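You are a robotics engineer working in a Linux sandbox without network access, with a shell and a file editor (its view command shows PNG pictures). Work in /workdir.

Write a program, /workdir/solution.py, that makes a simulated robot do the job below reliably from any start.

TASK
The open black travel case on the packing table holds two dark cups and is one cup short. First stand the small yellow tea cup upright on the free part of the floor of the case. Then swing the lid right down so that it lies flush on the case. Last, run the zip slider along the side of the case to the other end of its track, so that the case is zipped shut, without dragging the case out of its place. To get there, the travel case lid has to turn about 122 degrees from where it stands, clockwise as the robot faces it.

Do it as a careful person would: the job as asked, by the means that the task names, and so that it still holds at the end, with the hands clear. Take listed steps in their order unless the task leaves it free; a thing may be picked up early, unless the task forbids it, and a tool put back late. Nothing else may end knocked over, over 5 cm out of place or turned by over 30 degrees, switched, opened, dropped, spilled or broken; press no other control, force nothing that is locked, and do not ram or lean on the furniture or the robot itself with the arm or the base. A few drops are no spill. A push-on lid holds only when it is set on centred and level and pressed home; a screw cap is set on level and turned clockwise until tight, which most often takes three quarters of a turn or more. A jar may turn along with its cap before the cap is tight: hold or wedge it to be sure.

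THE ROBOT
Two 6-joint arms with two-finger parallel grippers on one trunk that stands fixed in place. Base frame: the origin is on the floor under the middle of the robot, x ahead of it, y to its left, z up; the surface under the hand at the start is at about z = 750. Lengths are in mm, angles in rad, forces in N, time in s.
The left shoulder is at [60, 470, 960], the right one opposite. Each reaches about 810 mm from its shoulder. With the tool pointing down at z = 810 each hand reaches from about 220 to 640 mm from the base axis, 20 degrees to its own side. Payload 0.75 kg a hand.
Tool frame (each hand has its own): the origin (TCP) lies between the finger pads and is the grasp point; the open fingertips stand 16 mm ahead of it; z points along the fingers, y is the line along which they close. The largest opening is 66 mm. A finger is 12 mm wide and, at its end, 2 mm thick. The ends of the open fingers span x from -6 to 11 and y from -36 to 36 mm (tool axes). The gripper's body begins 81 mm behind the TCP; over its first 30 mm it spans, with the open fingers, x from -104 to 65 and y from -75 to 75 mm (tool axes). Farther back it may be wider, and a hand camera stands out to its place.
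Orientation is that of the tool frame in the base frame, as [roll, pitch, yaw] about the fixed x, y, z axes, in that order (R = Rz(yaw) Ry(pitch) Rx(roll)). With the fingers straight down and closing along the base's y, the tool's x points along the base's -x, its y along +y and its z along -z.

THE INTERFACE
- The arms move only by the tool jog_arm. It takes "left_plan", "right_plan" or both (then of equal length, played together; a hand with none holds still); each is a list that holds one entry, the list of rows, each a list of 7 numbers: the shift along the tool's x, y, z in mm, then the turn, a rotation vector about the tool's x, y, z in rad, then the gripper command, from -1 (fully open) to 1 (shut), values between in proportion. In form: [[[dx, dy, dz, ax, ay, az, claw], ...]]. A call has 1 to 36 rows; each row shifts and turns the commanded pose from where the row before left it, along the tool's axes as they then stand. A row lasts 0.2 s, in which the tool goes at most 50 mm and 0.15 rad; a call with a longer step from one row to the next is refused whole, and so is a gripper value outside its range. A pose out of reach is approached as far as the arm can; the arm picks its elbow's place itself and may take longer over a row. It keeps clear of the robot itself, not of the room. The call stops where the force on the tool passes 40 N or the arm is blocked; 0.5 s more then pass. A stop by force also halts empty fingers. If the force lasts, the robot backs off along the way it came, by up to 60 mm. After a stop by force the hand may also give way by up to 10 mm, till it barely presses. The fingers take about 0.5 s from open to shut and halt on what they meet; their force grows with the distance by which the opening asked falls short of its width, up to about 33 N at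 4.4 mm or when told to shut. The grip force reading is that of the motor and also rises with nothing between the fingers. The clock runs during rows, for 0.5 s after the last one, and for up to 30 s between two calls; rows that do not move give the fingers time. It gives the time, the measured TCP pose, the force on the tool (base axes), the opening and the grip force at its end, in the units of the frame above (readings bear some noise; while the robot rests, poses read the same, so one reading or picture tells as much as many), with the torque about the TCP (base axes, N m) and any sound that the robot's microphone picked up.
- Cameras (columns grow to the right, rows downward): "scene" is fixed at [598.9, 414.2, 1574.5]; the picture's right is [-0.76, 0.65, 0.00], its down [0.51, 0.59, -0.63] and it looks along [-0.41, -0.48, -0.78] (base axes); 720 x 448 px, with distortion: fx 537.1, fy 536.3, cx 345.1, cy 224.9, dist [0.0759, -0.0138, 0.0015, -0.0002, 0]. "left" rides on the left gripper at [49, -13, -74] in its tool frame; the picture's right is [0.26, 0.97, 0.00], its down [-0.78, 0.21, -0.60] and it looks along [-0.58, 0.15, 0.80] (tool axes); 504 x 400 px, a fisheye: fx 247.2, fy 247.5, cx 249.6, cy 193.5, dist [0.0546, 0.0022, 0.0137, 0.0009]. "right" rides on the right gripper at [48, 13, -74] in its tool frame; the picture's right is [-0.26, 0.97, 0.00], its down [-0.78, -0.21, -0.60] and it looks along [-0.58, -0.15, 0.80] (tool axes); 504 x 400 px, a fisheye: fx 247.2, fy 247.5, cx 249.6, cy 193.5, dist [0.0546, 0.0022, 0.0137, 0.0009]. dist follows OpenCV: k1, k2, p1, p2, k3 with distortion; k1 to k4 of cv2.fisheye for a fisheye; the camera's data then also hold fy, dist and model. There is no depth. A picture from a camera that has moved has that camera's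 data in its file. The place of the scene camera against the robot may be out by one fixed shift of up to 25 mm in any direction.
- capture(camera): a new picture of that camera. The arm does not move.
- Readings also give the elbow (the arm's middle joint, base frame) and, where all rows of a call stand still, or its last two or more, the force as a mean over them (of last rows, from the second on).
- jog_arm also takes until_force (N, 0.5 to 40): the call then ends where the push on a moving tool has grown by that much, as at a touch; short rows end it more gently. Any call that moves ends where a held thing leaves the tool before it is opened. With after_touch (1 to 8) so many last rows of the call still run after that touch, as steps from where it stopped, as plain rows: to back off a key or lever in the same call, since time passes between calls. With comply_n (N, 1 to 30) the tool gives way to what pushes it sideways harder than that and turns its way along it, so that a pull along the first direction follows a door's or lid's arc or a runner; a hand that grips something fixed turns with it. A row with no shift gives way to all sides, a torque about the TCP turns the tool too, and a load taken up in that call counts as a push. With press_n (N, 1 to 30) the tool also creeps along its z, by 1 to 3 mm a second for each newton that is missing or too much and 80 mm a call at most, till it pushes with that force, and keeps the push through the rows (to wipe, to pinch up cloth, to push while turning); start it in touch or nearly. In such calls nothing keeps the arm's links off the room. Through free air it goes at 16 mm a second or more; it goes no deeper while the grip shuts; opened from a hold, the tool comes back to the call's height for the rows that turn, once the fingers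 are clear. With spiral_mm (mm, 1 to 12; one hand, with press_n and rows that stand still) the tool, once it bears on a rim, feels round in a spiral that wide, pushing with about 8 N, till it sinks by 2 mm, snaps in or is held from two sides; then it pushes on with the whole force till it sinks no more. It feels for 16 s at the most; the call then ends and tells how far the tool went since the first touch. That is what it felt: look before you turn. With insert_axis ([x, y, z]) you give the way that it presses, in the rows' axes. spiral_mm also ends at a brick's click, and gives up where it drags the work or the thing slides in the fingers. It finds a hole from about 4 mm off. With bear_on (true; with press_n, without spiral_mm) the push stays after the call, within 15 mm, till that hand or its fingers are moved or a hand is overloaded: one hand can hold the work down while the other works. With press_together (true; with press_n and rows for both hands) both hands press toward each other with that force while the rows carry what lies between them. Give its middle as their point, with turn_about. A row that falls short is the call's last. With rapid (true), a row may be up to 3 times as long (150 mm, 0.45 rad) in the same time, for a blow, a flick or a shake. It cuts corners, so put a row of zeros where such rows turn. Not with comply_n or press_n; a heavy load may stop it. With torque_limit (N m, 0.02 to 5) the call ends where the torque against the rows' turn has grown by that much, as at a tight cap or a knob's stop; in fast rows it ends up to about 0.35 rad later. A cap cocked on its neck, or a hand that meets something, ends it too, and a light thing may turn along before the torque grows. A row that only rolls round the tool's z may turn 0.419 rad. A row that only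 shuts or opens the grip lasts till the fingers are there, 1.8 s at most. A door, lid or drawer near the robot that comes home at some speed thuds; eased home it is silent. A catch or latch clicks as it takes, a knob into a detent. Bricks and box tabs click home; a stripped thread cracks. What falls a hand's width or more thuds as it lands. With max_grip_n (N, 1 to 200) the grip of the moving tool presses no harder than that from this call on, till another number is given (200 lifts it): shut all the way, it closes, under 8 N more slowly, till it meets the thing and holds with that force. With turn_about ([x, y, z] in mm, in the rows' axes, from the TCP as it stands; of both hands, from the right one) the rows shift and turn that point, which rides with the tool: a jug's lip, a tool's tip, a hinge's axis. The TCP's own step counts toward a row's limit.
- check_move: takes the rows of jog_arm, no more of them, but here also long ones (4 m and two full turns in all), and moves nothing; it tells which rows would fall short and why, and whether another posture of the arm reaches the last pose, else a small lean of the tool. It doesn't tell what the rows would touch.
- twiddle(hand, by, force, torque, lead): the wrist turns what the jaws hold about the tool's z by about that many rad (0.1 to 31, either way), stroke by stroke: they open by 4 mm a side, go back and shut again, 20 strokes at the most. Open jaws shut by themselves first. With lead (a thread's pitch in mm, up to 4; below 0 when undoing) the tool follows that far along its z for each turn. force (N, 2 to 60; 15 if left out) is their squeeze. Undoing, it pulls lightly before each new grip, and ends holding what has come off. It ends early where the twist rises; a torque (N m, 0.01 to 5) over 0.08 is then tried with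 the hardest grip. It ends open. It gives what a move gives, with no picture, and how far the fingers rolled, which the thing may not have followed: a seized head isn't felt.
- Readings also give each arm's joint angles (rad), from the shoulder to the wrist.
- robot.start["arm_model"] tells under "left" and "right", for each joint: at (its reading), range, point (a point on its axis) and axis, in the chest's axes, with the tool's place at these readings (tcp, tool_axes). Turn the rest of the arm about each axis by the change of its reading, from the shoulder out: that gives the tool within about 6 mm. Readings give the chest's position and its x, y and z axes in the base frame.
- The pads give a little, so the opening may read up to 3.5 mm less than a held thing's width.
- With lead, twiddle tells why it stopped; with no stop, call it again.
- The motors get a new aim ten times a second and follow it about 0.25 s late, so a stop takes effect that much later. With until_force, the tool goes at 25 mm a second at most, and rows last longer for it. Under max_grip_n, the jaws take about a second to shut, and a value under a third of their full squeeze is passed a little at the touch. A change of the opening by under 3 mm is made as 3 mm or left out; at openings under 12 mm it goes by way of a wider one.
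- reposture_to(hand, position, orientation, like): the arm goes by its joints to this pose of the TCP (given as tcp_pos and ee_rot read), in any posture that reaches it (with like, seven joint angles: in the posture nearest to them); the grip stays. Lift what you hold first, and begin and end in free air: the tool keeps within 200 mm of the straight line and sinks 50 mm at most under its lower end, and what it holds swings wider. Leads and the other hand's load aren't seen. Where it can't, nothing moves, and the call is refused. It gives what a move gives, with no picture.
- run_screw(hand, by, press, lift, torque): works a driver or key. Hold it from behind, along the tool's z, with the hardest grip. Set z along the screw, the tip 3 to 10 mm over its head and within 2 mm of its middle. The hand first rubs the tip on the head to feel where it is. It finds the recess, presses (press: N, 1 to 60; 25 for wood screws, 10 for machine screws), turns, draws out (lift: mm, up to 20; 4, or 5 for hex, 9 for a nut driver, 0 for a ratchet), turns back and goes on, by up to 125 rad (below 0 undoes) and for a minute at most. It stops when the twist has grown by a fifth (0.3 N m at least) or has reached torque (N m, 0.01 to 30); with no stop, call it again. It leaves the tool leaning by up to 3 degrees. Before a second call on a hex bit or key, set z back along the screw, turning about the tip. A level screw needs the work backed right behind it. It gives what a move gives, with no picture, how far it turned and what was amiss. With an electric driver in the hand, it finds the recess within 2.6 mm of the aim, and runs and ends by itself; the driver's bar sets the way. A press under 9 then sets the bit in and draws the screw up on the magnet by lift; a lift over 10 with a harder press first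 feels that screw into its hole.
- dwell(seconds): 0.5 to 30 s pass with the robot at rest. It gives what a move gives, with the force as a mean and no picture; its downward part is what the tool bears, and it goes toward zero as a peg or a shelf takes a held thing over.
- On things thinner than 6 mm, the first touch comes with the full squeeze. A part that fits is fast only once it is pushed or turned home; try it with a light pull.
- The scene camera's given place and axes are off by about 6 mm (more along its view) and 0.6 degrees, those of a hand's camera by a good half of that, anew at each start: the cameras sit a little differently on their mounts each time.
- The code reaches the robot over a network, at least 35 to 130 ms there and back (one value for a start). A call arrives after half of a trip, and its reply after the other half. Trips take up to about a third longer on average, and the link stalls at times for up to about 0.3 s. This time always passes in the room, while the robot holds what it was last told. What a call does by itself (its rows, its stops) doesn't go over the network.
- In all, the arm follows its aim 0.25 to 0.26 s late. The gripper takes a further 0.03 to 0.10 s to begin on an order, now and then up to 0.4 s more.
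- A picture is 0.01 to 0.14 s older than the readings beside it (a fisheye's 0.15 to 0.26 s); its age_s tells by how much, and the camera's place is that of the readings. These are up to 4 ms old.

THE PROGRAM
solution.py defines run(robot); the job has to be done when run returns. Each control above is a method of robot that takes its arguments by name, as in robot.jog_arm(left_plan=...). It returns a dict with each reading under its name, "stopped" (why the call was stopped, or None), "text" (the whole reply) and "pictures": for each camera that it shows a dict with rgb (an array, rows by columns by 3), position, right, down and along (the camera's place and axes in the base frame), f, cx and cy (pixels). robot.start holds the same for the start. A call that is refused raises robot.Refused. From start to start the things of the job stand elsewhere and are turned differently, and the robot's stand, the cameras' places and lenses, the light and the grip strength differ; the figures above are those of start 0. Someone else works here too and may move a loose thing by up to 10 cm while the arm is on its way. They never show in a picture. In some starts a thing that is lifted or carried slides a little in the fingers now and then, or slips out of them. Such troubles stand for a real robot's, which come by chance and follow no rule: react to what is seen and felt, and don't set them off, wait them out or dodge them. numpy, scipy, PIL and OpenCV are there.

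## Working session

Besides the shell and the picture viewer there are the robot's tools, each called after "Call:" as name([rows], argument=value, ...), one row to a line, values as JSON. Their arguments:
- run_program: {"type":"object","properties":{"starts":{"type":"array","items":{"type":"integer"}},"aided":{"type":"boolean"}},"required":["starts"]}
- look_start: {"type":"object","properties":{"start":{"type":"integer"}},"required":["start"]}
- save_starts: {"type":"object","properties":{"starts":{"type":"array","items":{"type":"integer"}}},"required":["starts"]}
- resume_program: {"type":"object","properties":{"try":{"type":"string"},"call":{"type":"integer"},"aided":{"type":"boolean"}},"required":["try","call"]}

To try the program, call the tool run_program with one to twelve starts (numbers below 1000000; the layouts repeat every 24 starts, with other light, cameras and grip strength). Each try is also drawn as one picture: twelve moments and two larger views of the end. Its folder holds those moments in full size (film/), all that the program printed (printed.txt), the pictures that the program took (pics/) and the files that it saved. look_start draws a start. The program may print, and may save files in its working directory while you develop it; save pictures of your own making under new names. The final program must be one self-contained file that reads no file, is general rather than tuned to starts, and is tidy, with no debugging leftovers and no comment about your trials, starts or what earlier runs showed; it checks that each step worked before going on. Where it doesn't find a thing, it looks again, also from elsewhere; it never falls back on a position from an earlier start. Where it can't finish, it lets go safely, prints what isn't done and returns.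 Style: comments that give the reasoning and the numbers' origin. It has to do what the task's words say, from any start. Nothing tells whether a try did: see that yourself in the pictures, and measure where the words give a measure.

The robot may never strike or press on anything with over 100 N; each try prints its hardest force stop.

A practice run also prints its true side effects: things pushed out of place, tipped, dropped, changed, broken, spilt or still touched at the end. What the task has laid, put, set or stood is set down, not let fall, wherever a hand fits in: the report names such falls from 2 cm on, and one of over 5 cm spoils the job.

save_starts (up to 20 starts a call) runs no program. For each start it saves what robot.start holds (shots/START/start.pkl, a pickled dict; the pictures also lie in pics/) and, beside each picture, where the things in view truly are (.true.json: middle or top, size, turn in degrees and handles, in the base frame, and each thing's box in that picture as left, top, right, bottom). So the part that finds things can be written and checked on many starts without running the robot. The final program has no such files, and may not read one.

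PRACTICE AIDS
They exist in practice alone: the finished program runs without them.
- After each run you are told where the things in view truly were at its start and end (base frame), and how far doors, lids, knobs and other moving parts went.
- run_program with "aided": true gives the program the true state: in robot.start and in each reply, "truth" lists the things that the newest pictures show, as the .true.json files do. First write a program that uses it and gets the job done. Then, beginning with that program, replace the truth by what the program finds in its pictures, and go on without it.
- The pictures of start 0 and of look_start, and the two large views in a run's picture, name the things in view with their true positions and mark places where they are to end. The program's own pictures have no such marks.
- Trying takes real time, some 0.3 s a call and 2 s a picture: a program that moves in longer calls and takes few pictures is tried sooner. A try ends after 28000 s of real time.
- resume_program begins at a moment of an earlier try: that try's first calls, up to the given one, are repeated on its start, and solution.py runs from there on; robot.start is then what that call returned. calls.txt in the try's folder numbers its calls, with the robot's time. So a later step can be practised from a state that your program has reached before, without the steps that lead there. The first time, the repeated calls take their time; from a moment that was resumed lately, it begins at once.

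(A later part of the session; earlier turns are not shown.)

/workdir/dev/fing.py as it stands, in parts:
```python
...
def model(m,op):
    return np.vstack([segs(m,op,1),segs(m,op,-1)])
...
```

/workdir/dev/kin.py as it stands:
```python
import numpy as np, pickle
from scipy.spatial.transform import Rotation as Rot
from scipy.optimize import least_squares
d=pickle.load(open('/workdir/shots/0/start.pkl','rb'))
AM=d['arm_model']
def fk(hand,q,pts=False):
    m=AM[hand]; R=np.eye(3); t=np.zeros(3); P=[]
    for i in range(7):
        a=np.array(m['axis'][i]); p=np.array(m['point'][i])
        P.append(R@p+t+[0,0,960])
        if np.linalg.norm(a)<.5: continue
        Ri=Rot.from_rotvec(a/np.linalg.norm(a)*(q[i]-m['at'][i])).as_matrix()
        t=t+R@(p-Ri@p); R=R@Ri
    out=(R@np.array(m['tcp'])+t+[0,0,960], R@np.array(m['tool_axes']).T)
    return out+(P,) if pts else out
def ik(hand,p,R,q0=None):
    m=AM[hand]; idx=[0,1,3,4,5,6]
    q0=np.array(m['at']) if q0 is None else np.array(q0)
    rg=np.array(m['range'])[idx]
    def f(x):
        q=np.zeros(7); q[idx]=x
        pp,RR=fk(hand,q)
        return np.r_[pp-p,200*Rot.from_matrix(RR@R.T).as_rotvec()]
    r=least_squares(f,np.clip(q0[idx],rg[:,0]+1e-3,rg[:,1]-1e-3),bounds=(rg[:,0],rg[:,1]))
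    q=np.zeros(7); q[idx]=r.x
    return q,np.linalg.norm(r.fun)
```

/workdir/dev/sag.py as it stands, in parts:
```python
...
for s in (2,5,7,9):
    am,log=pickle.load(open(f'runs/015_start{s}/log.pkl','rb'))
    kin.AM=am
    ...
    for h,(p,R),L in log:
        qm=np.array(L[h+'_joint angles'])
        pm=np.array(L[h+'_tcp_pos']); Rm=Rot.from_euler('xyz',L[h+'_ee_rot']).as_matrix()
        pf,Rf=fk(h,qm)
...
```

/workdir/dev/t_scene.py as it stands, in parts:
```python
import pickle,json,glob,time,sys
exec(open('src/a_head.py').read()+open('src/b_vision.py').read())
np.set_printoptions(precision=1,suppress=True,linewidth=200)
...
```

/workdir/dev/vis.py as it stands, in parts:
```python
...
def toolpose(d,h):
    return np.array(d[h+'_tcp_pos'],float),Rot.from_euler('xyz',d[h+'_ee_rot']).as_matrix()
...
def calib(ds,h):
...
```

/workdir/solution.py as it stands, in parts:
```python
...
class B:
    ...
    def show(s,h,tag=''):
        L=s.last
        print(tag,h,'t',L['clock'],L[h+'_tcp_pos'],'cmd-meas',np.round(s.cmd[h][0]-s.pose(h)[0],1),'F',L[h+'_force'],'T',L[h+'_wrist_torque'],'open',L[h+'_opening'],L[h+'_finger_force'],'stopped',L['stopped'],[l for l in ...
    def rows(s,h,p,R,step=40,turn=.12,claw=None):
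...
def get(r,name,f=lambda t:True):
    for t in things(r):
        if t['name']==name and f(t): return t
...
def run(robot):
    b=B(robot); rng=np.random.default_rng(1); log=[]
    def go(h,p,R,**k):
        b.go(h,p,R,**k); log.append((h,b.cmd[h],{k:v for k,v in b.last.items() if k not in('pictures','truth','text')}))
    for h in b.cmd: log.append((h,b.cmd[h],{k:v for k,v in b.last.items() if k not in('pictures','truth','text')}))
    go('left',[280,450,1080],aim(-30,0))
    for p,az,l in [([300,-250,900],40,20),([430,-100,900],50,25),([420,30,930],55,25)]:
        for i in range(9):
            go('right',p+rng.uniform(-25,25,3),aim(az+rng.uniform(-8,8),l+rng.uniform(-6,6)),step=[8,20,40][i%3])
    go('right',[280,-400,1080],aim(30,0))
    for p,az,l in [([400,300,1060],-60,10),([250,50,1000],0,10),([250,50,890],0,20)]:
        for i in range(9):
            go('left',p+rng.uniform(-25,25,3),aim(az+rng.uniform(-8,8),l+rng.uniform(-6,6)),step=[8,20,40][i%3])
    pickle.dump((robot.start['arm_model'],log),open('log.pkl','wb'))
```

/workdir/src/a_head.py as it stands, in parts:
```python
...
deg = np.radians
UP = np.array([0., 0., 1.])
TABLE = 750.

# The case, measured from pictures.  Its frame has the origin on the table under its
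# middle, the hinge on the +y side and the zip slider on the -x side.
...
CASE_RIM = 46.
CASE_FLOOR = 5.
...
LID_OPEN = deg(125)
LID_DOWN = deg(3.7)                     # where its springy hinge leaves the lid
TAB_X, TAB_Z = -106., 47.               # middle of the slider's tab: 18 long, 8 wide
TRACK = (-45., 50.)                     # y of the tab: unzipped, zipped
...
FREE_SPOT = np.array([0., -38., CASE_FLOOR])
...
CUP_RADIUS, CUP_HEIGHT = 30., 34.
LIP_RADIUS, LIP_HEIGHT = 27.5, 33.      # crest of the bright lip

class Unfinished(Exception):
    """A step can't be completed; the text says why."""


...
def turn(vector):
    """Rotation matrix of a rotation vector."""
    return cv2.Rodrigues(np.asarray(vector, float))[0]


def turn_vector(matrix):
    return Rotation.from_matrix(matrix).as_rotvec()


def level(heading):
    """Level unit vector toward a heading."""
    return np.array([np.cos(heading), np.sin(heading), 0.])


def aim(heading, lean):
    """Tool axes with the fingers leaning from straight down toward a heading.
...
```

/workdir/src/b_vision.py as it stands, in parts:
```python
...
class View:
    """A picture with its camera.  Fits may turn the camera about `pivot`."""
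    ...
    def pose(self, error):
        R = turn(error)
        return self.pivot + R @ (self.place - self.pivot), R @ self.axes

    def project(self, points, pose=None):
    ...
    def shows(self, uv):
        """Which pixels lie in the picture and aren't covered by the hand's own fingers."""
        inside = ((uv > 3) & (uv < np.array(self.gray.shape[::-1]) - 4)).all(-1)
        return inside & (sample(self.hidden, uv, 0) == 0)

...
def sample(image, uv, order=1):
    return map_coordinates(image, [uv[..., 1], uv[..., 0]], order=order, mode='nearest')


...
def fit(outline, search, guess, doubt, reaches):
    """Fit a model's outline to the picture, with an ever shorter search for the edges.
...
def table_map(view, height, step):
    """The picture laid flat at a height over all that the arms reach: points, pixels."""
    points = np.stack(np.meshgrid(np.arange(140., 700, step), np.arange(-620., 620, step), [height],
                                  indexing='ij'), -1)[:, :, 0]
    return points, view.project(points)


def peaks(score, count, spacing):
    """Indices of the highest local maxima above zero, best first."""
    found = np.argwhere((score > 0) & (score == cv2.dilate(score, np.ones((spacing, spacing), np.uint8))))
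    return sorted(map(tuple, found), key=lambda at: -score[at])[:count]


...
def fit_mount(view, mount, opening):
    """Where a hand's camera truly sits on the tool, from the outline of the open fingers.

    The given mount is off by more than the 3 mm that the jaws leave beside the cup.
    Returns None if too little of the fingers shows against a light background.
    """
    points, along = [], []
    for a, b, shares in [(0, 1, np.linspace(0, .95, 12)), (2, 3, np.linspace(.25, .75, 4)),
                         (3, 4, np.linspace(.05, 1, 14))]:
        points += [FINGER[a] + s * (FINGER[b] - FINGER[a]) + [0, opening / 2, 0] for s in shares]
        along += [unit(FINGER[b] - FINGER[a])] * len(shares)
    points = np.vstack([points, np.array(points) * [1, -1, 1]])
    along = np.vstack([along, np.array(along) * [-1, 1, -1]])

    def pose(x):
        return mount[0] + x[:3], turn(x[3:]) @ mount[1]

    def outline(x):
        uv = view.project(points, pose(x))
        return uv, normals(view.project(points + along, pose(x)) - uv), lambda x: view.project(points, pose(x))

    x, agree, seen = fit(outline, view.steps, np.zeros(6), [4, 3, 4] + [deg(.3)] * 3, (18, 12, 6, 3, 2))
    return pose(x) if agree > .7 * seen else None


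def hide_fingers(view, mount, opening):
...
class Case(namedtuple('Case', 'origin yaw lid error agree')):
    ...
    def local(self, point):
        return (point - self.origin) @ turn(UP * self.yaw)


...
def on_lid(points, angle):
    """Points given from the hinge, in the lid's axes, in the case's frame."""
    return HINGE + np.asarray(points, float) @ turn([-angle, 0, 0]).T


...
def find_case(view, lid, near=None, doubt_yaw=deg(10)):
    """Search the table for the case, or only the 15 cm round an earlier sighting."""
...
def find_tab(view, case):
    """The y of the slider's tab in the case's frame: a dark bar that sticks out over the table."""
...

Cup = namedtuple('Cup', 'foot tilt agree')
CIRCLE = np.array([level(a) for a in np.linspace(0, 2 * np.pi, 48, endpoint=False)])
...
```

```bash
cd /workdir && cat > dev/sag3.py <<'EOF'
import sys; sys.path.insert(0,'dev')
from kin import *
import kin
np.set_printoptions(precision=1,suppress=True,linewidth=200)
idx=[0,1,3,4,5,6]
def jac(h,q):
    p,R=fk(h,q); J=[]
    for j in idx:
        d=np.zeros(7); d[j]=1e-5; p2,R2=fk(h,q+d); J.append(np.r_[p2-p,Rot.from_matrix(R2@R.T).as_rotvec()]/1e-5)
    return np.array(J).T
D=[]
for s in (2,5,7,9):
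    am,log=pickle.load(open(f'runs/015_start{s}/log.pkl','rb')); kin.AM=am; prev={}; first={}
    for h,(p,R),L in log:
        q=np.array(L[h+'_joint angles']); pm=np.array(L[h+'_tcp_pos']); Rm=Rot.from_euler('xyz',L[h+'_ee_rot']).as_matrix()
        if h in prev:
            D.append(dict(g=(s,h),J=jac(h,q),s=np.tanh((q-prev[h])[idx]/.004),e=np.r_[p-pm,Rot.from_matrix(R@Rm.T).as_rotvec()],r=p-first[h],q=q[idx]))
        else: first[h]=pm; print(s,h,pm,L[h+'_ee_rot'])
        prev[h]=q
G=sorted({d['g'] for d in D}); W=np.array([1,1,1,200,200,200.])
def sk(r): return np.array([[0,-r[2],r[1]],[r[2],0,-r[0]],[-r[1],r[0],0]])
for per in (0,1):
  for lev in (0,1):
    A=[];b=[]
    for d in D:
        T=np.zeros((6,6*len(G))); k=G.index(d['g'])
        if per: T[:,6*k:6*k+6]=np.block([[np.eye(3),-sk(d['r'])/1000],[np.zeros((3,3)),np.eye(3)/1000]])
        l=np.abs(d['J'][2])/400
        A.append(W[:,None]*np.c_[d['J']*d['s']/1000,d['J'][:,[1,2,4]]/1000,lev*(d['J']*d['s']*(l-1))[:,[1,2]]/1000,lev*(d['J']*(l-1))[:,[1,2]]/1000,T]); b.append(W*d['e'])
    A=np.vstack(A); b=np.concatenate(b); c=np.linalg.lstsq(A,b,rcond=1e-6)[0]
    print('per',per,'lev',lev,'f',c[:6],'sag',c[6:9],'lev',c[9:13],'rms',(b-A@c).reshape(-1,6).std(0))
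print(G); print(c[13:].reshape(-1,6))
EOF
python3 dev/sag3.py
```

```text
2 left [ 323.6  266.  1131.2] [3.135, -0.005, 3.14]
2 right [ 287.6  -38.1 1098.6] [-3.129, -0.005, -3.14]
5 left [ 310.2  172.1 1135.8] [3.133, -0.005, -3.141]
5 right [ 283.3  -63.6 1098.8] [-3.129, -0.007, 3.141]
7 left [ 332.2  255.1 1100.6] [3.134, -0.007, 3.14]
7 right [ 300.6 -470.2 1158.3] [-3.14, -0.009, -3.138]
9 left [ 261.7  126.  1100. ] [3.131, -0.003, 3.14]
9 right [ 279.4  -78.5 1098.9] [-3.131, -0.007, -3.141]
per 0 lev 0 f [ 3.5 16.4  7.1  3.1  4.9  4.2] sag [-8.4  0.1 -0.4] lev [0. 0. 0. 0.] rms [1.2 1.4 3.5 1.9 1.2 0.6]
per 0 lev 1 f [ 3.5 14.6  7.2  3.   4.1  4.2] sag [-6.   3.9  0.2] lev [ 12.2   1.1 -13.3  24.9] rms [1.3 1.4 3.  1.7 1.2 0.6]
per 1 lev 0 f [ 3.4 17.   7.3  3.4  4.9  4.2] sag [-26.4   4.5   2.4] lev [ 0.  0. -0.  0.] rms [1.  1.1 2.8 1.3 1.2 0.6]
per 1 lev 1 f [ 3.3 15.3  7.1  3.6  3.9  4.4] sag [-20.6   2.   -1.4] lev [ 10.6   0.6 -15.5   7.7] rms [1.  1.1 2.5 1.  0.9 0.5]
[(2, 'left'), (2, 'right'), (5, 'left'), (5, 'right'), (7, 'left'), (7, 'right'), (9, 'left'), (9, 'right')]
[[  2.2  -1.5  -4.4   6.8  13.4  -1.8]
 [  2.2   3.  -10.3 -21.3   8.6  -3.3]
 [  1.8  -2.7  -5.1  12.2  11.3   0.4]
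 [  1.9   2.7  -8.9 -16.8  12.1  -1.6]
 [  1.7  -1.   -4.    5.5  12.5  -1.1]
 [  1.8   1.6  -2.2  -3.   12.5   1.9]
 [  1.7  -2.1  -5.1  14.    9.    0.1]
 [  2.5   2.3  -8.2 -15.   12.9  -2.4]]
```

```bash
cd /workdir && sed -n '/^def run/,$p' runs/014_start1/solution.py; grep -v STATE runs/014_start1/printed.txt | cut -c1-175 | tail -22
```

```text
def run(robot):
    b=B(robot); r=b.snap('scene')
    t=get(r,'travel case',lambda t:'centre' in t); c=np.array(t['centre'])-[0,0,23]; yaw=t['yaw']; Rc=Rot.from_euler('z',yaw,degrees=True).as_matrix()
    b.claw={'left':1,'right':1}
    b.go('left',[220,100,1000],aim(0,28),claw=0)
    r=b.snap('scene'); s=np.array(get(r,'zip slider')['handles'][0])
    R=aim(yaw,20); p=s+[2,0,0]-R@[2,0,9]-[0.5,-3.5,-2]
    b.go('left',p+[-25,0,60],R); b.snap('left'); b.go('left',p+[-10,0,25],R,step=10); b.snap('left'); b.go('left',p+[0,0,-3],step=6); settle(b,'left',p,n=2,tol=2.5); b.snap('left')
    b.go('left',b.cmd['left'][0],claw=1); b.last=robot.dwell(seconds=1); b.show('left'); state(b)
    p0=b.pose('left')[0]
    b.go('left',b.cmd['left'][0]+[0,4,6],step=4); state(b)
    for i in range(12):
        q=b.pose('left')[0]-p0; rest=99-q[1]
        if rest<1: break
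        b.go('left',b.cmd['left'][0]+[-q[0]*.7,min(12,rest),np.clip((-3-q[2])*1.2,-4,6)],step=6); print(np.round(b.pose('left')[0]-p0,1)); state(b)
        if i%3==2: b.snap('left')
    b.go('left',b.cmd['left'][0]+[0,-4,10],step=4);  state(b)
    b.go('left',b.cmd['left'][0],claw=0); b.last=robot.dwell(seconds=1); state(b)
    b.go('left',b.cmd['left'][0]+[-30,0,60]); b.snap('left'); state(b)
 left t 106.9 [292.5, 58.4, 805.6] cmd-meas [ 2.3  1.5 14.8] F [4.3, -13.8, -4.8] T [-0.39, -0.1, -0.13] open 7.0 29.2 stopped None []
 left t 108.1 [292.1, 70.5, 805.8] cmd-meas [ 2.8  1.4 12. ] F [5.6, -16.3, -1.3] T [0.36, 0.12, 0.09] open 7.0 28.6 stopped None []
[-0.5 13.1 -0.6]
 left t 109.3 [292.3, 80.0, 805.3] cmd-meas [2.9 3.9 9.6] F [3.7, -15.1, 0.3] T [0.38, 0.15, 0.12] open 7.0 29.3 stopped None []
[-0.3 22.6 -1.1]
 left t 110.5 [292.2, 90.3, 805.3] cmd-meas [3.2 5.6 7.3] F [3.9, -15.8, 1.3] T [0.33, 0.1, 0.09] open 7.0 29.3 stopped None []
[-0.4 32.9 -1.1]
 left t 112.8 [292.3, 101.5, 805.0] cmd-meas [3.4 6.4 5.3] F [2.8, -14.5, 3.6] T [0.33, 0.08, 0.13] open 7.0 28.5 stopped None []
[-0.3 44.1 -1.4]
 left t 114.0 [292.2, 112.9, 805.0] cmd-meas [3.7 7.  3.4] F [1.4, -13.1, 3.5] T [0.32, 0.09, 0.13] open 7.0 28.8 stopped None []
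[-0.4 55.5 -1.4]
 left t 115.2 [291.3, 123.8, 803.0] cmd-meas [4.9 8.1 3.5] F [0.0, -14.2, 4.8] T [0.33, 0.06, 0.11] open 7.0 29.0 stopped None []
[-1.3 66.4 -3.4]
 left t 117.5 [292.8, 137.0, 802.7] cmd-meas [3.9 6.9 4.6] F [1.2, -14.1, 1.6] T [0.33, 0.11, 0.13] open 7.0 29.1 stopped None []
[ 0.2 79.6 -3.7]
 left t 118.7 [293.0, 150.4, 802.7] cmd-meas [3.6 5.5 5.5] F [1.8, -13.0, 1.8] T [0.32, 0.07, 0.16] open 7.0 29.2 stopped None []
[ 0.4 93.  -3.7]
 left t 119.7 [293.2, 156.6, 802.6] cmd-meas [3.1 5.3 6.4] F [3.5, -15.5, 1.2] T [0.35, 0.09, 0.11] open 7.0 29.3 stopped None []
[ 0.6 99.2 -3.8]
 left t 122.0 [292.3, 161.2, 804.8] cmd-meas [ 4.  -3.3 14.2] F [-0.5, 1.1, -3.9] T [-0.39, -0.13, -0.25] open 7.0 28.8 stopped None []
 left t 123.5 [292.2, 161.2, 804.8] cmd-meas [ 4.1 -3.3 14.2] F [1.0, -2.9, 1.0] T [0.42, -0.03, 0.08] open 33.0 0.1 stopped None []
 left t 126.0 [265.7, 161.1, 863.2] cmd-meas [ 0.6 -3.2 15.8] F [0.2, 0.7, -9.2] T [-0.3, -0.11, -0.17] open 33.0 0.1 stopped None []
```

```bash
cd /workdir && python3 - <<'EOF'
s=open('src/b_vision.py').read()
i=s.index("Cup = namedtuple")
s=s[:i]+'''Cup = namedtuple('Cup', 'foot tilt')
CIRCLE = np.array([level(a) for a in np.linspace(0, 2 * np.pi, 48, endpoint=False)])


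def fit_cup(view, foot):
    """Fit the circle of the cup's lip.  None unless it shows well and the inside is yellow."""

    def pixels(x, radius=LIP_RADIUS):
        return view.project(x[:3] + UP * LIP_HEIGHT + (radius + x[5]) * CIRCLE @ turn([x[3], x[4], 0]).T)

    def outline(x):
        uv = pixels(x)
        free = view.shows(uv)
        return uv[free], (pixels(x, LIP_RADIUS + 1) - uv)[free], lambda x: pixels(x)[free]

    # The lip's apparent radius is doubtful by half a pixel; from afar it tells no depth.
    blur = .5 * np.linalg.norm(foot - view.place) / view.focal[0]
    x, agree, seen = fit(outline, view.ridges, np.r_[foot, 0, 0, 0],
                         [15, 15, view.doubt_z, view.doubt_turn, view.doubt_turn, blur], (6, 4, 2, 2))
    if agree < max(.7 * seen, 24):
        return None
    uv = pixels(x, 19)
    red, green, blue = (np.median(sample(c, uv[view.shows(uv)])) + 1 for c in np.moveaxis(view.rgb, -1, 0))
    # Green over blue is about 1.3 in the yellow cup, 1 in white ones and 0.8 in the dark ones.
    yellow = green > 1.1 * blue and red < 1.3 * green and green > .25 * np.percentile(view.gray, 90)
    return Cup(x[:3], np.hypot(x[3], x[4])) if yellow else None


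def find_cup(view, near=None, radius=130.):
    """Search the table for the cup, or only round where it was seen or put."""
    step = 2.
    points, uv = table_map(view, (TABLE if near is None else near[2]) + LIP_HEIGHT, step)
    light = np.log(sample(view.gray, uv) + 15).astype(np.float32)
    score = np.zeros_like(light)
    for scale in (.93, 1., 1.07):       # a camera's height is only roughly known
        total = 0
        for out in CIRCLE[::2]:
            lip, inner, outer = (np.roll(light, -np.round(out[:2] * r * scale / step).astype(int), (0, 1))
                                 for r in (LIP_RADIUS, LIP_RADIUS - 6, LIP_RADIUS + 6))
            # Capped, so that only a ring that is bright all the way round scores.
            total = total + np.clip(lip - inner, -.3, .15) + np.clip(lip - outer, -.3, .05)
        score = np.maximum(score, total / 24)
    score *= view.shows(uv)
    if near is not None:
        score *= np.linalg.norm(points[..., :2] - near[:2], axis=-1) < radius
    cups = (fit_cup(view, points[at] - UP * LIP_HEIGHT) for at in peaks(score - .05, 8, 15))
    return next(filter(None, cups), None)


'''
open('src/b_vision.py','w').write(s)
s=open('src/a_head.py').read()
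s=s.replace('''class Unfinished(Exception):
    """A step can't be completed; the text says why."""''','''class Setback(Exception):
    """An attempt at a step has failed; the text says how."""''')
open('src/a_head.py','w').write(s)
EOF
cat > src/c_hand.py <<'EOF'
# ---------------------------------------------------------------- the arms

class Hand:
    """One arm, moved by its measured pose in the base frame."""

    JOINTS = [0, 1, 3, 4, 5, 6]         # the model's third joint doesn't exist on these arms
    # By how much a joint's aim must lead it (rad): for friction, in the direction of
    # travel, and for sag.  Fitted to commanded and measured poses of free moves.
    FRICTION = np.array([3.4, 16, 7.3, 3.4, 4.5, 4.2]) / 1000
    SAG = np.array([0, -12, 2, 0, 0, 0]) / 1000

    def __init__(self, robot, side, rest):
        self.robot, self.side, self.rest = robot, side, rest
        self.model = {k: np.array(v) for k, v in robot.start['arm_model'][side].items()}
        self.chest = np.array(robot.start['chest position'])
        self.shoulder = self.chest + self.model['point'][1]
        self.read(robot.start)
        camera = View(robot.start['pictures'][side])
        self.mount = self.R.T @ (camera.place - self.p), self.R.T @ camera.axes
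        self.calibrated = False
        self.claw = -1.
        self.sync()

    def read(self, reply):
        self.p = np.array(reply[self.side + '_tcp_pos'], float)
        self.R = Rotation.from_euler('xyz', reply[self.side + '_ee_rot']).as_matrix()
        self.q = np.array(reply[self.side + '_joint angles'])[self.JOINTS]
        self.opening = reply[self.side + '_opening']

    def sync(self, command=None):
        """Take up the pose that the robot holds as its aim; rows are steps from there."""
        self.command = command or (self.p, self.R)
        self.drag = np.zeros(6)         # the way each joint last moved, -1 to 1
        self.trim = np.zeros(6)         # lead that FRICTION and SAG don't explain

    def chain(self, q):
        """Tool pose and Jacobian at these joint angles."""
        R, shift, joints = np.eye(3), self.chest, []
        for i, angle in zip(self.JOINTS, q):
            point, axis = self.model['point'][i], self.model['axis'][i]
            joints.append((R @ point + shift, R @ axis))
            step = turn(axis * (angle - self.model['at'][i]))
            R, shift = R @ step, shift + R @ (point - step @ point)
        p = R @ self.model['tcp'] + shift
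        return p, R @ self.model['tool_axes'].T, np.array([np.r_[np.cross(a, p - o), a] for o, a in joints]).T

    def solve(self, p, R, q):
        """Joint angles near q for a pose, with their Jacobian (damped Newton steps)."""
        scale = np.array([1, 1, 1, 200, 200, 200])      # the wrist is 200 mm behind the TCP
        for _ in range(60):
            at, axes, J = self.chain(q)
            miss = np.r_[p - at, turn_vector(R @ axes.T)] * scale
            if np.linalg.norm(miss) < 1:
                return q, J
            A = J * scale[:, None]
            q = np.clip(q + np.linalg.solve(A.T @ A + 20 * np.eye(6), A.T @ miss), *self.model['range'][self.JOINTS].T)
        raise Setback(f'the {self.side} hand cannot reach {p.round()}')

    def heading(self, p):
        return np.arctan2(p[1] - self.shoulder[1], p[0] - self.shoulder[0])

    def lean_for(self, p):
        """The least lean from 10 degrees on that keeps the elbow bent at p (606 mm is full stretch)."""
        for lean in deg(np.arange(10, 40)):
            if np.linalg.norm(p - 200 * aim(self.heading(p), lean)[:, 2] - self.shoulder) < 588:
                break
        return lean

    def send(self, poses, **options):
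        """Run through commanded poses, in rows under the limits of 50 mm and 0.15 rad."""
        rows, reached = [], []
        p0, R0 = self.command
        for p, R in poses:
            spin = turn_vector(R0.T @ R)
            n = int(max(np.linalg.norm(p - p0) / 48, np.linalg.norm(spin) / .14)) + 1
            for i in range(n):
                rows.append([*((p - p0) / n @ R0 @ turn(spin * i / n)), *spin / n, self.claw])
                reached.append((p0 + (p - p0) * (i + 1) / n, R0 @ turn(spin * (i + 1) / n)))
            p0, R0 = p, R
        for i in range(0, len(rows), 36):
            reply = self.robot.jog_arm(**{self.side + '_plan': [np.array(rows[i:i + 36]).tolist()]}, **options)
            self.read(reply)
            if reply['stopped']:
                self.sync()
                raise Setback(f"the {self.side} hand was stopped ({reply['stopped']})")
            self.command = reached[i:i + 36][-1]

    def move(self, *points, R=None, step=35.):
        """Go straight through points, `step` mm a row, and turn to R on the way to the first.

        Every row leads the tool by the joints' friction and sag; without that the hand
        sinks by up to 18 mm whenever the shoulder changes direction.
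        """
        p0, R0, q, drag, poses = self.p, self.R, self.q, self.drag, []
        R = self.goal[1] if R is None else R
        q, _ = self.solve(p0, R0, q)
        for p in points:
            spin = turn_vector(R @ R0.T)
            n = int(max(np.linalg.norm(p - p0) / step, np.linalg.norm(spin) / .1)) + 1
            for share in np.arange(1, n + 1) / n:
                at, axes, before = p0 + share * (p - p0), turn(share * spin) @ R0, q
                q, J = self.solve(at, axes, q)
                drag = np.clip(drag + (q - before) / .003, -1, 1)
                lead = J @ (self.FRICTION * drag + self.SAG) + self.trim
                poses.append((at + lead[:3], turn(lead[3:]) @ axes))
            p0, R0 = p, R
        self.goal, self.drag = (p0, R), drag
        self.send(poses)

    def settle(self, within=2.):
        """Correct what the last free move has missed."""
        for _ in range(3):
            miss = self.goal[0] - self.p
            if np.linalg.norm(miss) < within:
                break
            self.trim[:3] = np.clip(self.trim[:3] + .8 * miss, -10, 10)
            self.move(self.goal[0])

    def nudge(self, shift):
        """Shift the aim itself, as needed in contact, where it sets the force."""
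        n = int(np.linalg.norm(shift) / 6) + 1
        self.send([(self.command[0] + shift * (i + 1) / n, self.command[1]) for i in range(n)])

    def grip(self, opening, **options):
        self.claw = 1 - opening / 33
        self.send([self.command], **options)
        self.wait(.7)

    def wait(self, seconds):
        self.read(self.robot.dwell(seconds=seconds))

    def go_to_rest(self):
        """A move by the joints, which also makes the robot's aim exactly known."""
        p, R = self.rest
        self.read(self.robot.reposture_to(hand=self.side, position=p.tolist(),
                                          orientation=Rotation.from_matrix(R).as_euler('xyz').tolist()))
        self.sync(self.rest)
        self.goal = self.rest

    def look(self):
        self.wait(.5)                   # the picture is up to 0.26 s old
        view = View(self.robot.capture(camera=self.side)['pictures'][self.side])
        if not self.calibrated and self.opening > 64:
            mount = fit_mount(view, self.mount, self.opening)
            self.mount, self.calibrated = mount or self.mount, mount is not None
        view.pivot, view.place, view.axes = self.p, self.p + self.R @ self.mount[0], self.R @ self.mount[1]
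        view.doubt_z, view.doubt_turn = 10., deg(3)     # how far a hand lies off its readings
        hide_fingers(view, self.mount, self.opening)
        return view


EOF
cat > src/d_job.py <<'EOF'
# ---------------------------------------------------------------- the job

# Tool points: on the pads where they meet the cup's lip (11 mm short of their ends,
# since the fingers' linkage has to stay above the case's rim), and where they meet the tab.
CUP_GRIP = np.array([2., 0., 5.])
TAB_GRIP = np.array([2., 0., 9.])
FINGER_END = 16.


class Job:
    def __init__(self, robot):
        self.robot = robot
        # Rest poses: high over the table and out to the sides, clear of each other's work.
        self.left = Hand(robot, 'left', (np.array([300., 400., 1090.]), aim(deg(-16), deg(5))))
        self.right = Hand(robot, 'right', (np.array([290., -330., 1030.]), aim(deg(31), deg(5))))
        self.case = None                # latest sighting, from any camera
        self.yaw = None                 # its heading by the scene camera

    def scene(self):
        return View(self.robot.capture(camera='scene')['pictures']['scene'])

    def sweep(self, hand):
        """Views from a hand of all the table that it reaches, for a thing that wasn't found."""
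        toward = 1 if hand is self.right else -1
        self.rise(hand)
        for heading, radius in [(30, 260), (60, 300), (55, 430), (30, 420), (5, 400), (0, 250)]:
            heading = deg(heading * toward)
            p = hand.shoulder + radius * level(heading) + UP * 100
            hand.move(p, R=aim(heading, deg(8)))
            yield hand.look()

    def rise(self, hand, height=280.):
        """Straight up; 280 mm takes the fingertips above the upright lid."""
        if hand.p[2] < TABLE + height - 10:
            p = np.r_[hand.p[:2], TABLE + height]
            hand.move(hand.p + UP * min(70, p[2] - hand.p[2]), R=hand.R, step=20)
            hand.move(p, R=aim(hand.heading(p), hand.lean_for(p)))

    def retire(self, hand):
        self.rise(hand)
        hand.move(hand.rest[0], R=hand.rest[1])

    # ---- finding things

    def locate_case(self, hand, lid):
        """A first guess of the case: by the scene camera, or else by a hand's."""
        case = find_case(self.scene(), lid)
        if case and case.agree > 100:
            self.yaw = case.yaw
        if not case:
            case = next(filter(None, (find_case(view, lid) for view in self.sweep(hand))), None)
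        if not case:
            raise Setback('the case is nowhere to be seen')
        self.case = case

    def inspect_case(self, hand, lid):
        """Measure the case from above with a hand's camera; returns it and the view."""
        if self.case is None:
            self.locate_case(hand, lid)
        for attempt in range(4):
            near = self.case._replace(yaw=self.case.yaw if self.yaw is None else self.yaw)
            # The camera sees what lies short of the fingertips and between the fingers.
            if hand is self.right:
                p = near.at(FREE_SPOT + UP * 185)
                p -= 65 * level(hand.heading(p))
                R = aim(hand.heading(p), hand.lean_for(p + UP * 30))
            else:
                p, R = near.at([TAB_X + 5, 0, 235]), aim(near.yaw, deg(10))
            p = p + [[0, 0, 0], [0, 0, 0], [-20, -25, 25], [0, 0, 0]][attempt]
            hand.move(p, R=R)
            view = hand.look()
            case = find_case(view, lid, near, deg(10 if self.yaw is None else 1.5))
            if case:
                self.case = case
                if np.linalg.norm((case.origin - near.origin)[:2]) < 45:
                    return case, view
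            elif attempt == 2:
                self.locate_case(hand, lid)
        self.case = None
        raise Setback(f'the {hand.side} camera does not make out the case')

    def locate_cup(self):
        cup = find_cup(self.scene())
        if not cup:
            cup = next(filter(None, map(find_cup, self.sweep(self.right))), None)
        if not cup:
            raise Setback('the yellow cup is nowhere to be seen')
        return np.r_[cup.foot[:2], TABLE]

    # ---- step 1: the cup

    def pack_cup(self):
        hand = self.right
        case, view = self.inspect_case(hand, LID_OPEN)
        cup = find_cup(view, case.at(FREE_SPOT), 70)
        if not self.stands_well(cup, case):
            lean = hand.lean_for(case.at(FREE_SPOT + UP * 110))
            grip = self.take_cup(cup.foot if cup else self.locate_cup(), lean)
            self.set_cup_down(case, *grip)
            case, view = self.inspect_case(hand, LID_OPEN)
            if not self.stands_well(find_cup(view, case.at(FREE_SPOT), 70), case):
                raise Setback('the cup is not seen standing on the free floor')
        self.retire(hand)

    @staticmethod
    def stands_well(cup, case):
        """Upright, on the floor, and clear of the walls and the dark cups (by 22 mm either way)."""
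        if not cup:
            return False
        off = case.local(cup.foot) - FREE_SPOT
        return abs(off[0]) < 28 and abs(off[1]) < 20 and abs(off[2]) < 12 and cup.tilt < deg(12)

    def take_cup(self, foot, lean):
        """Grip the cup across its lip.  Returns the lean, and the TCP's height over the cup's foot."""
        hand = self.right
        # Stations as (distance short of the grip, height over it).  The jaws leave only
        # 3 mm a side, so they come down behind the cup, where it is narrow, and slide on.
        stations = [(30, 95), (22, 38), (24, 0)]
        station = 0
        for _ in range(9):
            if station == 0:
                lean = max(lean, hand.lean_for(foot + UP * 110))
                heading = hand.heading(foot)
                R = aim(heading, lean)
            offset = UP * (CUP_HEIGHT - 2.5) - R @ CUP_GRIP
            short, high = stations[station]
            hand.move(foot + offset + UP * high - short * level(heading), R=R, step=35 if station == 0 else 10)
            hand.settle(2.5)
            cup = find_cup(hand.look(), foot)
            if not cup:
                raise Setback('the cup is not where it was seen')
            shift, foot = np.linalg.norm(cup.foot - foot), cup.foot
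            if shift > (35, 15, 6)[station]:        # more than a camera's error: aim anew
                if station:
                    hand.move(hand.p + UP * 50, step=15)
                station = 0 if shift > 20 else 1
            elif station < 2:
                station += 1
            else:
                break
        else:
            raise Setback('the hand does not get lined up with the cup')
        hand.move(foot + offset - 16 * level(heading), step=5)
        hand.settle(1.5)
        hand.move(foot + offset, step=5)
        hand.grip(0, max_grip_n=22)
        if not 53 < hand.opening < 62:
            raise Setback(f'the jaws closed to {hand.opening} mm, not on the 60 mm cup')
        return lean, hand.p[2] - foot[2]

    def set_cup_down(self, case, lean, height):
        hand = self.right
        spot = case.at(FREE_SPOT)
        R = aim(hand.heading(spot), lean)
        down = spot + UP * height - (R @ CUP_GRIP) * [1, 1, 0]
        over = down + UP * (CASE_RIM - CASE_FLOOR + 22)
        hand.move(np.r_[hand.p[:2], over[2]], step=12)
        hand.move(over, R=R, step=20)
        hand.settle(3)
        hand.look()
        if hand.opening < 50:
            raise Setback('the cup has slipped out')
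        # Down in small steps until the floor holds the hand back.
        hand.move(down + UP * 14, step=8)
        hand.settle(2.5)
        for depth in range(-10, 20, 4):
            before = hand.p[2]
            hand.move(down - UP * depth, step=2)
            if depth > -6 and before - hand.p[2] < 1.5 and hand.p[2] - hand.goal[0][2] > 3:
                break
        hand.move(hand.p + UP, step=2)
        hand.grip(66)
        hand.move(hand.p + UP * 60 - 12 * level(hand.heading(spot)), step=10)

    # ---- step 2: the lid

    def close_lid(self):
        hand = self.left
        case, _ = self.inspect_case(hand, self.case.lid if self.case else LID_OPEN)
        if case.lid > deg(40):
            # Shut fingers come down behind the lid, 20 mm short of its edge, and follow its
            # arc just on its back.  From 60 degrees on it sinks by its own weight.
            def behind(angle, out):
                return case.at(on_lid([0, -192, out], deg(angle))) + UP * FINGER_END

            R = aim(case.yaw - np.pi / 2, 0)
            start = behind(np.degrees(max(case.lid, LID_OPEN)), 78)
            self.rise(hand, 300)
            hand.claw = 1.
            hand.move(np.r_[start[:2], TABLE + 300], R=R)
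            hand.move(start, step=25)
            hand.move(*[behind(angle, 45) for angle in (120, 110, 100, 90, 80, 70, 60)], step=12)
            hand.wait(2)
            hand.claw = -1.
            hand.move(hand.p + UP * 40)
            self.case = case._replace(lid=LID_DOWN)
            case, _ = self.inspect_case(hand, LID_DOWN)
        if case.lid > deg(12):
            raise Setback(f'the lid stands at {np.degrees(case.lid):.0f} degrees')
        # Press it right down: 15 mm past the touch is about 8 N on this soft arm.
        top = case.at(on_lid([0, -137, 47], LID_DOWN)) + UP * FINGER_END
        hand.claw = 1.
        hand.move(top + UP * 30, R=aim(case.yaw - deg(50), deg(10)))
        hand.move(top - UP * 15, step=6)
        hand.wait(1)
        hand.claw = -1.
        hand.move(hand.p + UP * 70, step=15)

    # ---- step 3: the zip

    def slider(self):
        """The case, and where its slider stands."""
        case, view = self.inspect_case(self.left, LID_DOWN)
        tab = find_tab(view, case)
        if tab is None:
            raise Setback('the zip slider does not show')
        return case, tab

    def zip_up(self):
        case, tab = self.slider()
        if tab < TRACK[1] - 3:
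            self.pull_slider(case, tab)
            case, tab = self.slider()
            if tab < TRACK[1] - 3:
                raise Setback(f'the slider is {TRACK[1] - tab:.0f} mm short of the end')
        self.retire(self.left)

    def pull_slider(self, case, tab):
        hand = self.left
        R = aim(case.yaw, deg(20))      # this lean keeps the fingers' front edge off the lid
        ahead, along = level(case.yaw), level(case.yaw + np.pi / 2)
        p = case.at([TAB_X, tab, TAB_Z]) - R @ TAB_GRIP
        hand.move(p - 25 * ahead + UP * 60, R=turn(-case.error) @ R)
        hand.look()
        hand.grip(36)
        hand.move(p - 10 * ahead + UP * 22, step=10)
        hand.settle(3)
        hand.move(p, step=6)
        hand.settle(2.5)
        hand.look()
        hand.grip(0)
        if not 4 < hand.opening < 11:
            raise Setback(f'the jaws closed to {hand.opening} mm, not on the 8 mm tab')
        # The slider runs about as hard as the light case slides, and pressing on the lid
        # would clamp it.  So the pinch keeps the case from turning, and bears down on the
        # tab until that has sunk 3 mm, which adds the friction that holds the case.
        start, way = hand.p, TRACK[1] - tab + 4
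        for _ in range(14):
            gone = hand.p - start
            if gone @ along > way - 1:
                break
            hand.nudge(along * min(12, way - gone @ along) - .7 * (gone @ ahead) * ahead
                       + UP * np.clip(1.2 * (-3 - gone[2]), -4, 6))
        # Slacken the pull before the weight comes off, or the case would jump ahead.
        hand.nudge(-7 * along)
        hand.grip(40)
        hand.claw = -1.
        hand.move(hand.p - 30 * ahead + UP * 60, step=15)

    def let_go(self, hand):
        """After a setback: put down what is held, open, and get clear."""
        hand.grip(66)
        hand.move(hand.p + UP * 50, R=hand.R, step=12)
        self.retire(hand)


def run(robot):
    job = Job(robot)
    steps = [(job.pack_cup, job.right, 'standing the cup in the case'),
             (job.close_lid, job.left, 'closing the lid'),
             (job.zip_up, job.left, 'running the zip')]
    for hand in (job.left, job.right):
        hand.go_to_rest()
        hand.look()
    for number, (step, hand, name) in enumerate(steps):
        for _ in range(4):
            try:
                step()
                print('Done:', name)
                break
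            except (Setback, robot.Refused) as why:
                print(f'Setback in {name}: {why}')
                job.let_go(hand)
        else:
            print('Not done:', ', '.join(name for _, _, name in steps[number:]))
            return
EOF
cat > dev/shim.py <<'EOF'


# ======== development shim (not part of the final program)
import pickle as _pk, traceback as _tb, sys as _sys
_run = run
_LOG = []
_TXT = []
np.set_printoptions(precision=1, suppress=True, linewidth=200)
def _say(*a): _TXT.append(' '.join(map(str, a)))
def _truth(r):
    t = r.get('truth')
    if t is None: return
    t = t.get('things', t) if isinstance(t, dict) else t
    o = []
    for x in t:
        if x['name'] == 'tea cup' and x['size'][0] == 60 and x['centre'][0] < 700: o.append(('cup', x['centre'], x['tilt']))
        if x['name'] == 'travel case' and 'centre' in x: o.append(('case', x['centre'], x['yaw'], x['tilt']))
        if 'now' in x and x['name'] in ('travel case lid', 'zip slider'): o.append((x['name'][-3:], x['now']))
    _say('      TRUTH', *o)
class _Proxy:
    def __init__(s, r): s._r = r; s.start = r.start; s.Refused = r.Refused; _LOG.append(('start', {}, r.start))
    def __getattr__(s, n):
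        def f(**k):
            out = getattr(s._r, n)(**k); _LOG.append((n, k, out))
            if n == 'capture': _say('  capture', len(_LOG) - 1, k['camera']); _truth(out)
            if out.get('stopped'): _say('  STOPPED', out['text'][:600])
            return out
        return f
def _wrap(name, fmt):
    f = globals()[name]
    def g(*a, **k):
        r = f(*a, **k); _say('    ', name, 'None' if r is None else fmt(r, *a)); return r
    globals()[name] = g
_wrap('find_case', lambda c, *a: f'{c.origin} yaw,lid {np.degrees([c.yaw, c.lid])} err {np.degrees(c.error)} n {c.agree}')
_wrap('find_cup', lambda c, *a: f'{c.foot} tilt {np.degrees(c.tilt):.1f}')
_wrap('find_tab', lambda t, *a: f'{t:.1f}')
_wrap('fit_mount', lambda m, v, m0, o: f'{m[0]} change {m[0] - m0[0]} {np.degrees(turn_vector(m[1] @ m0[1].T))}')
_send = Hand.send
_MOVES = []
def _s(self, poses, **k):
    try: _send(self, poses, **k)
    finally:
        who = _sys._getframe(1).f_code.co_name + '<' + _sys._getframe(2).f_code.co_name
        r = _LOG[-1][2]
        _MOVES.append((who, self.side, self.command, self.p, self.R, self.q, self.drag.copy()))
        _say(len(_LOG) - 1, who, self.side[0], 't', r['clock'], self.p, 'miss', self.goal[0] - self.p if who[:4] == 'move' else '', 'lead', self.command[0] - self.p, 'F', r[self.side + '_force'], 'op', self.opening, r[self.side + '_finger_force'], [l for l in r['text'].split('\n') if 'sound' in l or 'hear' in l] or '')
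Hand.send = _s
_print = print
def print(*a): _say('PRINT', *a); _print(*a)
def run(robot):
    try: _run(_Proxy(robot))
    except Exception: print(_tb.format_exc())
    _pk.dump(_LOG, open('calls.pkl', 'wb')); _pk.dump(_MOVES, open('moves.pkl', 'wb')); open('log.txt', 'w').write('\n'.join(_TXT) + '\n')
EOF
cat > dev/build.sh <<'EOF'
#!/bin/sh
cd /workdir; cat src/a_head.py src/b_vision.py src/c_hand.py src/d_job.py > solution.py
[ "$1" = final ] || cat dev/shim.py >> solution.py
python3 -c "import ast;ast.parse(open('solution.py').read())" && wc -l solution.py
EOF
chmod +x dev/build.sh; dev/build.sh
cat > dev/t_mount.py <<'EOF'
import pickle,json,glob,time,sys
exec(open('src/a_head.py').read()+open('src/b_vision.py').read())
sys.path.insert(0,'dev'); import vis
np.set_printoptions(precision=1,suppress=True,linewidth=200)
for s in (1,4,10):
  for h in ('left','right'):
    F=sorted(glob.glob(f'runs/005_start{s}/snap*_f{h}.pkl')); ds=[pickle.load(open(f,'rb')) for f in F]
    ref=vis.calib(ds[:3],h); out=[]
    ds+=[pickle.load(open(f,'rb')) for f in sorted(glob.glob(f'runs/005_start{s}/snap*_{h}.pkl'))[:4]]
    for d in ds:
        if d[h+'_opening']<64: continue
        v=View(d['pictures'][h]); p,R=vis.toolpose(d,h); m=fit_mount(v,(R.T@(v.place-p),R.T@v.axes),d[h+'_opening'])
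        out.append(None if m is None else str(m[0]-ref[0]))
    print(s,h,ref[0],out)
EOF
python3 dev/t_mount.py
```

```text
888 solution.py
1 left [ 43.7 -13.8 -68.1] ['[ 0.1 -0.   0.1]', '[ 0.2  0.4 -0.4]', None, None, None]
1 right [ 48.6  13.9 -69.5] ['[-0.   0.1 -0. ]', '[-0.   0.2  0. ]', '[-2.  -4.5  6.9]', '[-0.   0.2  0.1]', '[-0.   0.2  0.1]']
4 left [ 51.6 -14.  -81. ] ['[ 0.  -0.   0.1]', None, None, None, None]
4 right [ 52.1  14.8 -80.2] ['[ 0.1 -0.   0.1]', '[ 0.2 -0.1  0.1]', '[ 0.1 -0.2  0.1]', '[ 0.2 -0.1  0.1]', '[ 0.1 -0.2  0.1]']
10 left [ 50.4 -14.5 -75.3] ['[0.  0.  0.3]', None, None, None, None]
10 right [ 51.5  14.1 -77.7] [None, None, None, None, None]
```

```bash
cd /workdir && cat > dev/t_mount2.py <<'EOF'
import pickle,json,glob,time,sys
exec(open('src/a_head.py').read()+open('src/b_vision.py').read())
sys.path.insert(0,'dev'); import vis
np.set_printoptions(precision=1,suppress=True,linewidth=200)
_f=fit; last={}
def fit(o,s,*a):
    r=_f(o,s,*a); uv,n,_=o(r[0]); c,ok=s(uv,n,2); last.update(r=r,uv=uv,ok=ok&(abs(c)<1.3),uv0=o(np.zeros(6))[0]); return r
ims=[]
for s,h,k in [(1,'right',16),(10,'right',2),(10,'right',16),(4,'right',16),(1,'left',27),(4,'left',27)]:
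    d=pickle.load(open(glob.glob(f'runs/005_start{s}/snap_{k:02d}*')[0],'rb'))
    v=View(d['pictures'][h]); p,R=vis.toolpose(d,h); m=fit_mount(v,(R.T@(v.place-p),R.T@v.axes),d[h+'_opening']); print(last['r'])
    im=v.rgb.astype(np.uint8)[:,:,::-1].copy()
    for u,ok in zip(last['uv'],last['ok']): cv2.circle(im,tuple(u.round().astype(int)),1,(0,255,0) if ok else (0,0,255),-1)
    for u in last['uv0']: cv2.circle(im,tuple(u.round().astype(int)),0,(255,255,0),-1)
    ims.append(im[90:])
cv2.imwrite('pics/m.png',np.vstack([np.hstack(ims[:3]),np.hstack(ims[3:])]))
EOF
python3 dev/t_mount2.py
```

```text
(array([-2.7, -3.7, 11.8, -0. , -0. , -0. ]), np.int64(50), 60)
(array([ 3.4,  2.1, -3.3,  0. , -0. , -0. ]), np.int64(37), 60)
(array([ 3.1,  2.3, -3.5,  0. , -0. , -0. ]), np.int64(36), 60)
(array([ 4.4,  3. , -6.5,  0. ,  0. ,  0. ]), np.int64(53), 60)
(array([-3.5,  1.9,  0.7, -0. ,  0. ,  0. ]), np.int64(23), 60)
(array([ 4.9, -2.1, -9.5, -0. , -0. , -0. ]), np.int64(22), 60)
```

View /workdir/pics/m.png

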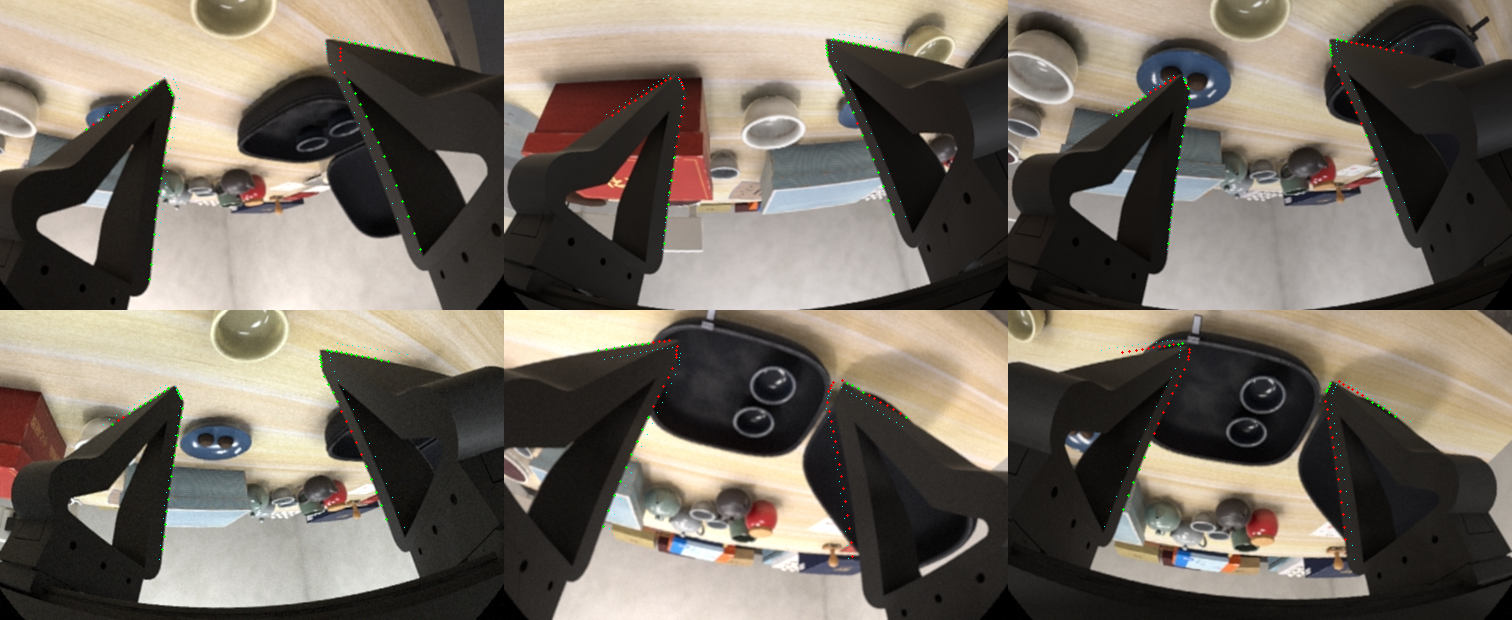

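```bash
cd /workdir && python3 - <<'EOF'
s=open('src/b_vision.py').read()
s=s.replace("return pose(x) if agree > .7 * seen else None","return pose(x) if agree > .88 * seen else None")
open('src/b_vision.py','w').write(s)
s=open('src/c_hand.py').read()
s=s.replace("        self.calibrated = False\n","")
s=s.replace('''        if not self.calibrated and self.opening > 64:
            mount = fit_mount(view, self.mount, self.opening)
            self.mount, self.calibrated = mount or self.mount, mount is not None
''','')
s=s.rstrip()+'''

    def calibrate(self):
        """Measure the camera's mount.  The fingers stay put in the picture while the hand
        turns, so each pixel's brightest value shows them free of dark things behind."""
        p, brightest = self.rest[0], 0
        for n, (swing, lean) in enumerate([(0, 5), (0, -15), (30, -5), (-30, -5), (0, 25), (30, 20)]):
            self.move(p, R=aim(self.heading(p) + deg(swing), deg(lean)))
            view = self.look()
            view.gray = brightest = np.maximum(brightest, view.gray)
            mount = fit_mount(view, self.mount, self.opening) if n else None
            if mount:
                self.mount = mount
                break
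        else:
            print(f'The {self.side} camera could not be calibrated; going on with its given mount.')
        self.move(p, R=self.rest[1])


'''
open('src/c_hand.py','w').write(s)
s=open('src/d_job.py').read()
s=s.replace('''        hand.go_to_rest()
        hand.look()
''','''        hand.go_to_rest()
        hand.calibrate()
''')
open('src/d_job.py','w').write(s)
EOF
dev/build.sh
```

```text
900 solution.py
```

Call:
run_program(starts=[1], aided=true)

```text
start 1: the program ran to its end; ended at 140 s after 110 calls; force stops 0; side effects: none; picture: runs/016_start1/film.png
truly, at the start (base frame, mm): tea cup middle [292.0, -127.0, 767.0], turned -29.0 degrees; travel case top [400.0, 100.0, 755.0], turned 1.0 degrees; travel case lid middle [399.0, 295.0, 868.0], turned to 125.0 degrees (shut 0.0, open 125.0); zip slider middle [301.0, 55.0, 798.0], slid to 95.0 (shut 0.0, open 95.0); travel case middle [400.0, 100.0, 773.0], turned 0.0 degrees; tea cup middle [368.0, 140.0, 771.0], turned 1.0 degrees; tea cup middle [432.0, 135.0, 771.0], turned 1.0 degrees; pressed tea button middle [530.0, -125.0, 761.0], turned -90.0 degrees; tea dish middle [530.0, -140.0, 759.0], turned -90.0 degrees; pressed tea button middle [530.0, -155.0, 761.0], turned -90.0 degrees; dial middle [530.0, 350.0, 798.0], turned to 0.0 degrees (shut 0.0, open 355.0)
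truly, at the end (base frame, mm): travel case lid middle [381.0, 75.0, 836.0], turned to 3.8 degrees (shut 0.0, open 125.0); zip slider middle [284.0, 27.0, 798.0], slid to 95.0 (shut 0.0, open 95.0); small gift box lid middle [560.0, -470.0, 837.0], turned -88.0 degrees; tasting bowl middle [540.0, -290.0, 773.0], turned -90.0 degrees; dial middle [530.0, 350.0, 798.0], turned to 0.0 degrees (shut 0.0, open 355.0); tea scale tare button middle [514.0, 465.0, 769.0], slid to -0.0 (shut 0.0, open 2.0); tea timer middle [530.0, 350.0, 767.0], turned -90.0 degrees; small gift box middle [560.0, -470.0, 798.0], turned -88.0 degrees; pressed tea button middle [530.0, -155.0, 761.0], turned -90.0 degrees; tea dish middle [530.0, -140.0, 759.0], turned -90.0 degrees; pressed tea button middle [530.0, -125.0, 761.0], turned -90.0 degrees
truly, parts that move: travel case lid turns from 0 (shut) to 125 (open) degrees: 125 at the start, 2.6 to 125 on the way, 3.8 at the end; zip slider slides from 0 (shut) to 95 (open) mm: 95 at the start, 95 to 95 on the way, 95 at the end; dial turns from 0 (shut) to 355 (open) degrees: 0 at the start, 0 to 0 on the way, 0 at the end; tea scale tare button slides from 0 (shut) to 2 (open) mm: -0 at the start, -0 to -0 on the way, -0 at the end
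Done: standing the cup in the case
Done: closing the lid
Setback in running the zip: the zip slider does not show
Setback in running the zip: the zip slider does not show
Setback in running the zip: the zip slider does not show
Setback in running the zip: the zip slider does not show
Not done: running the zip
```

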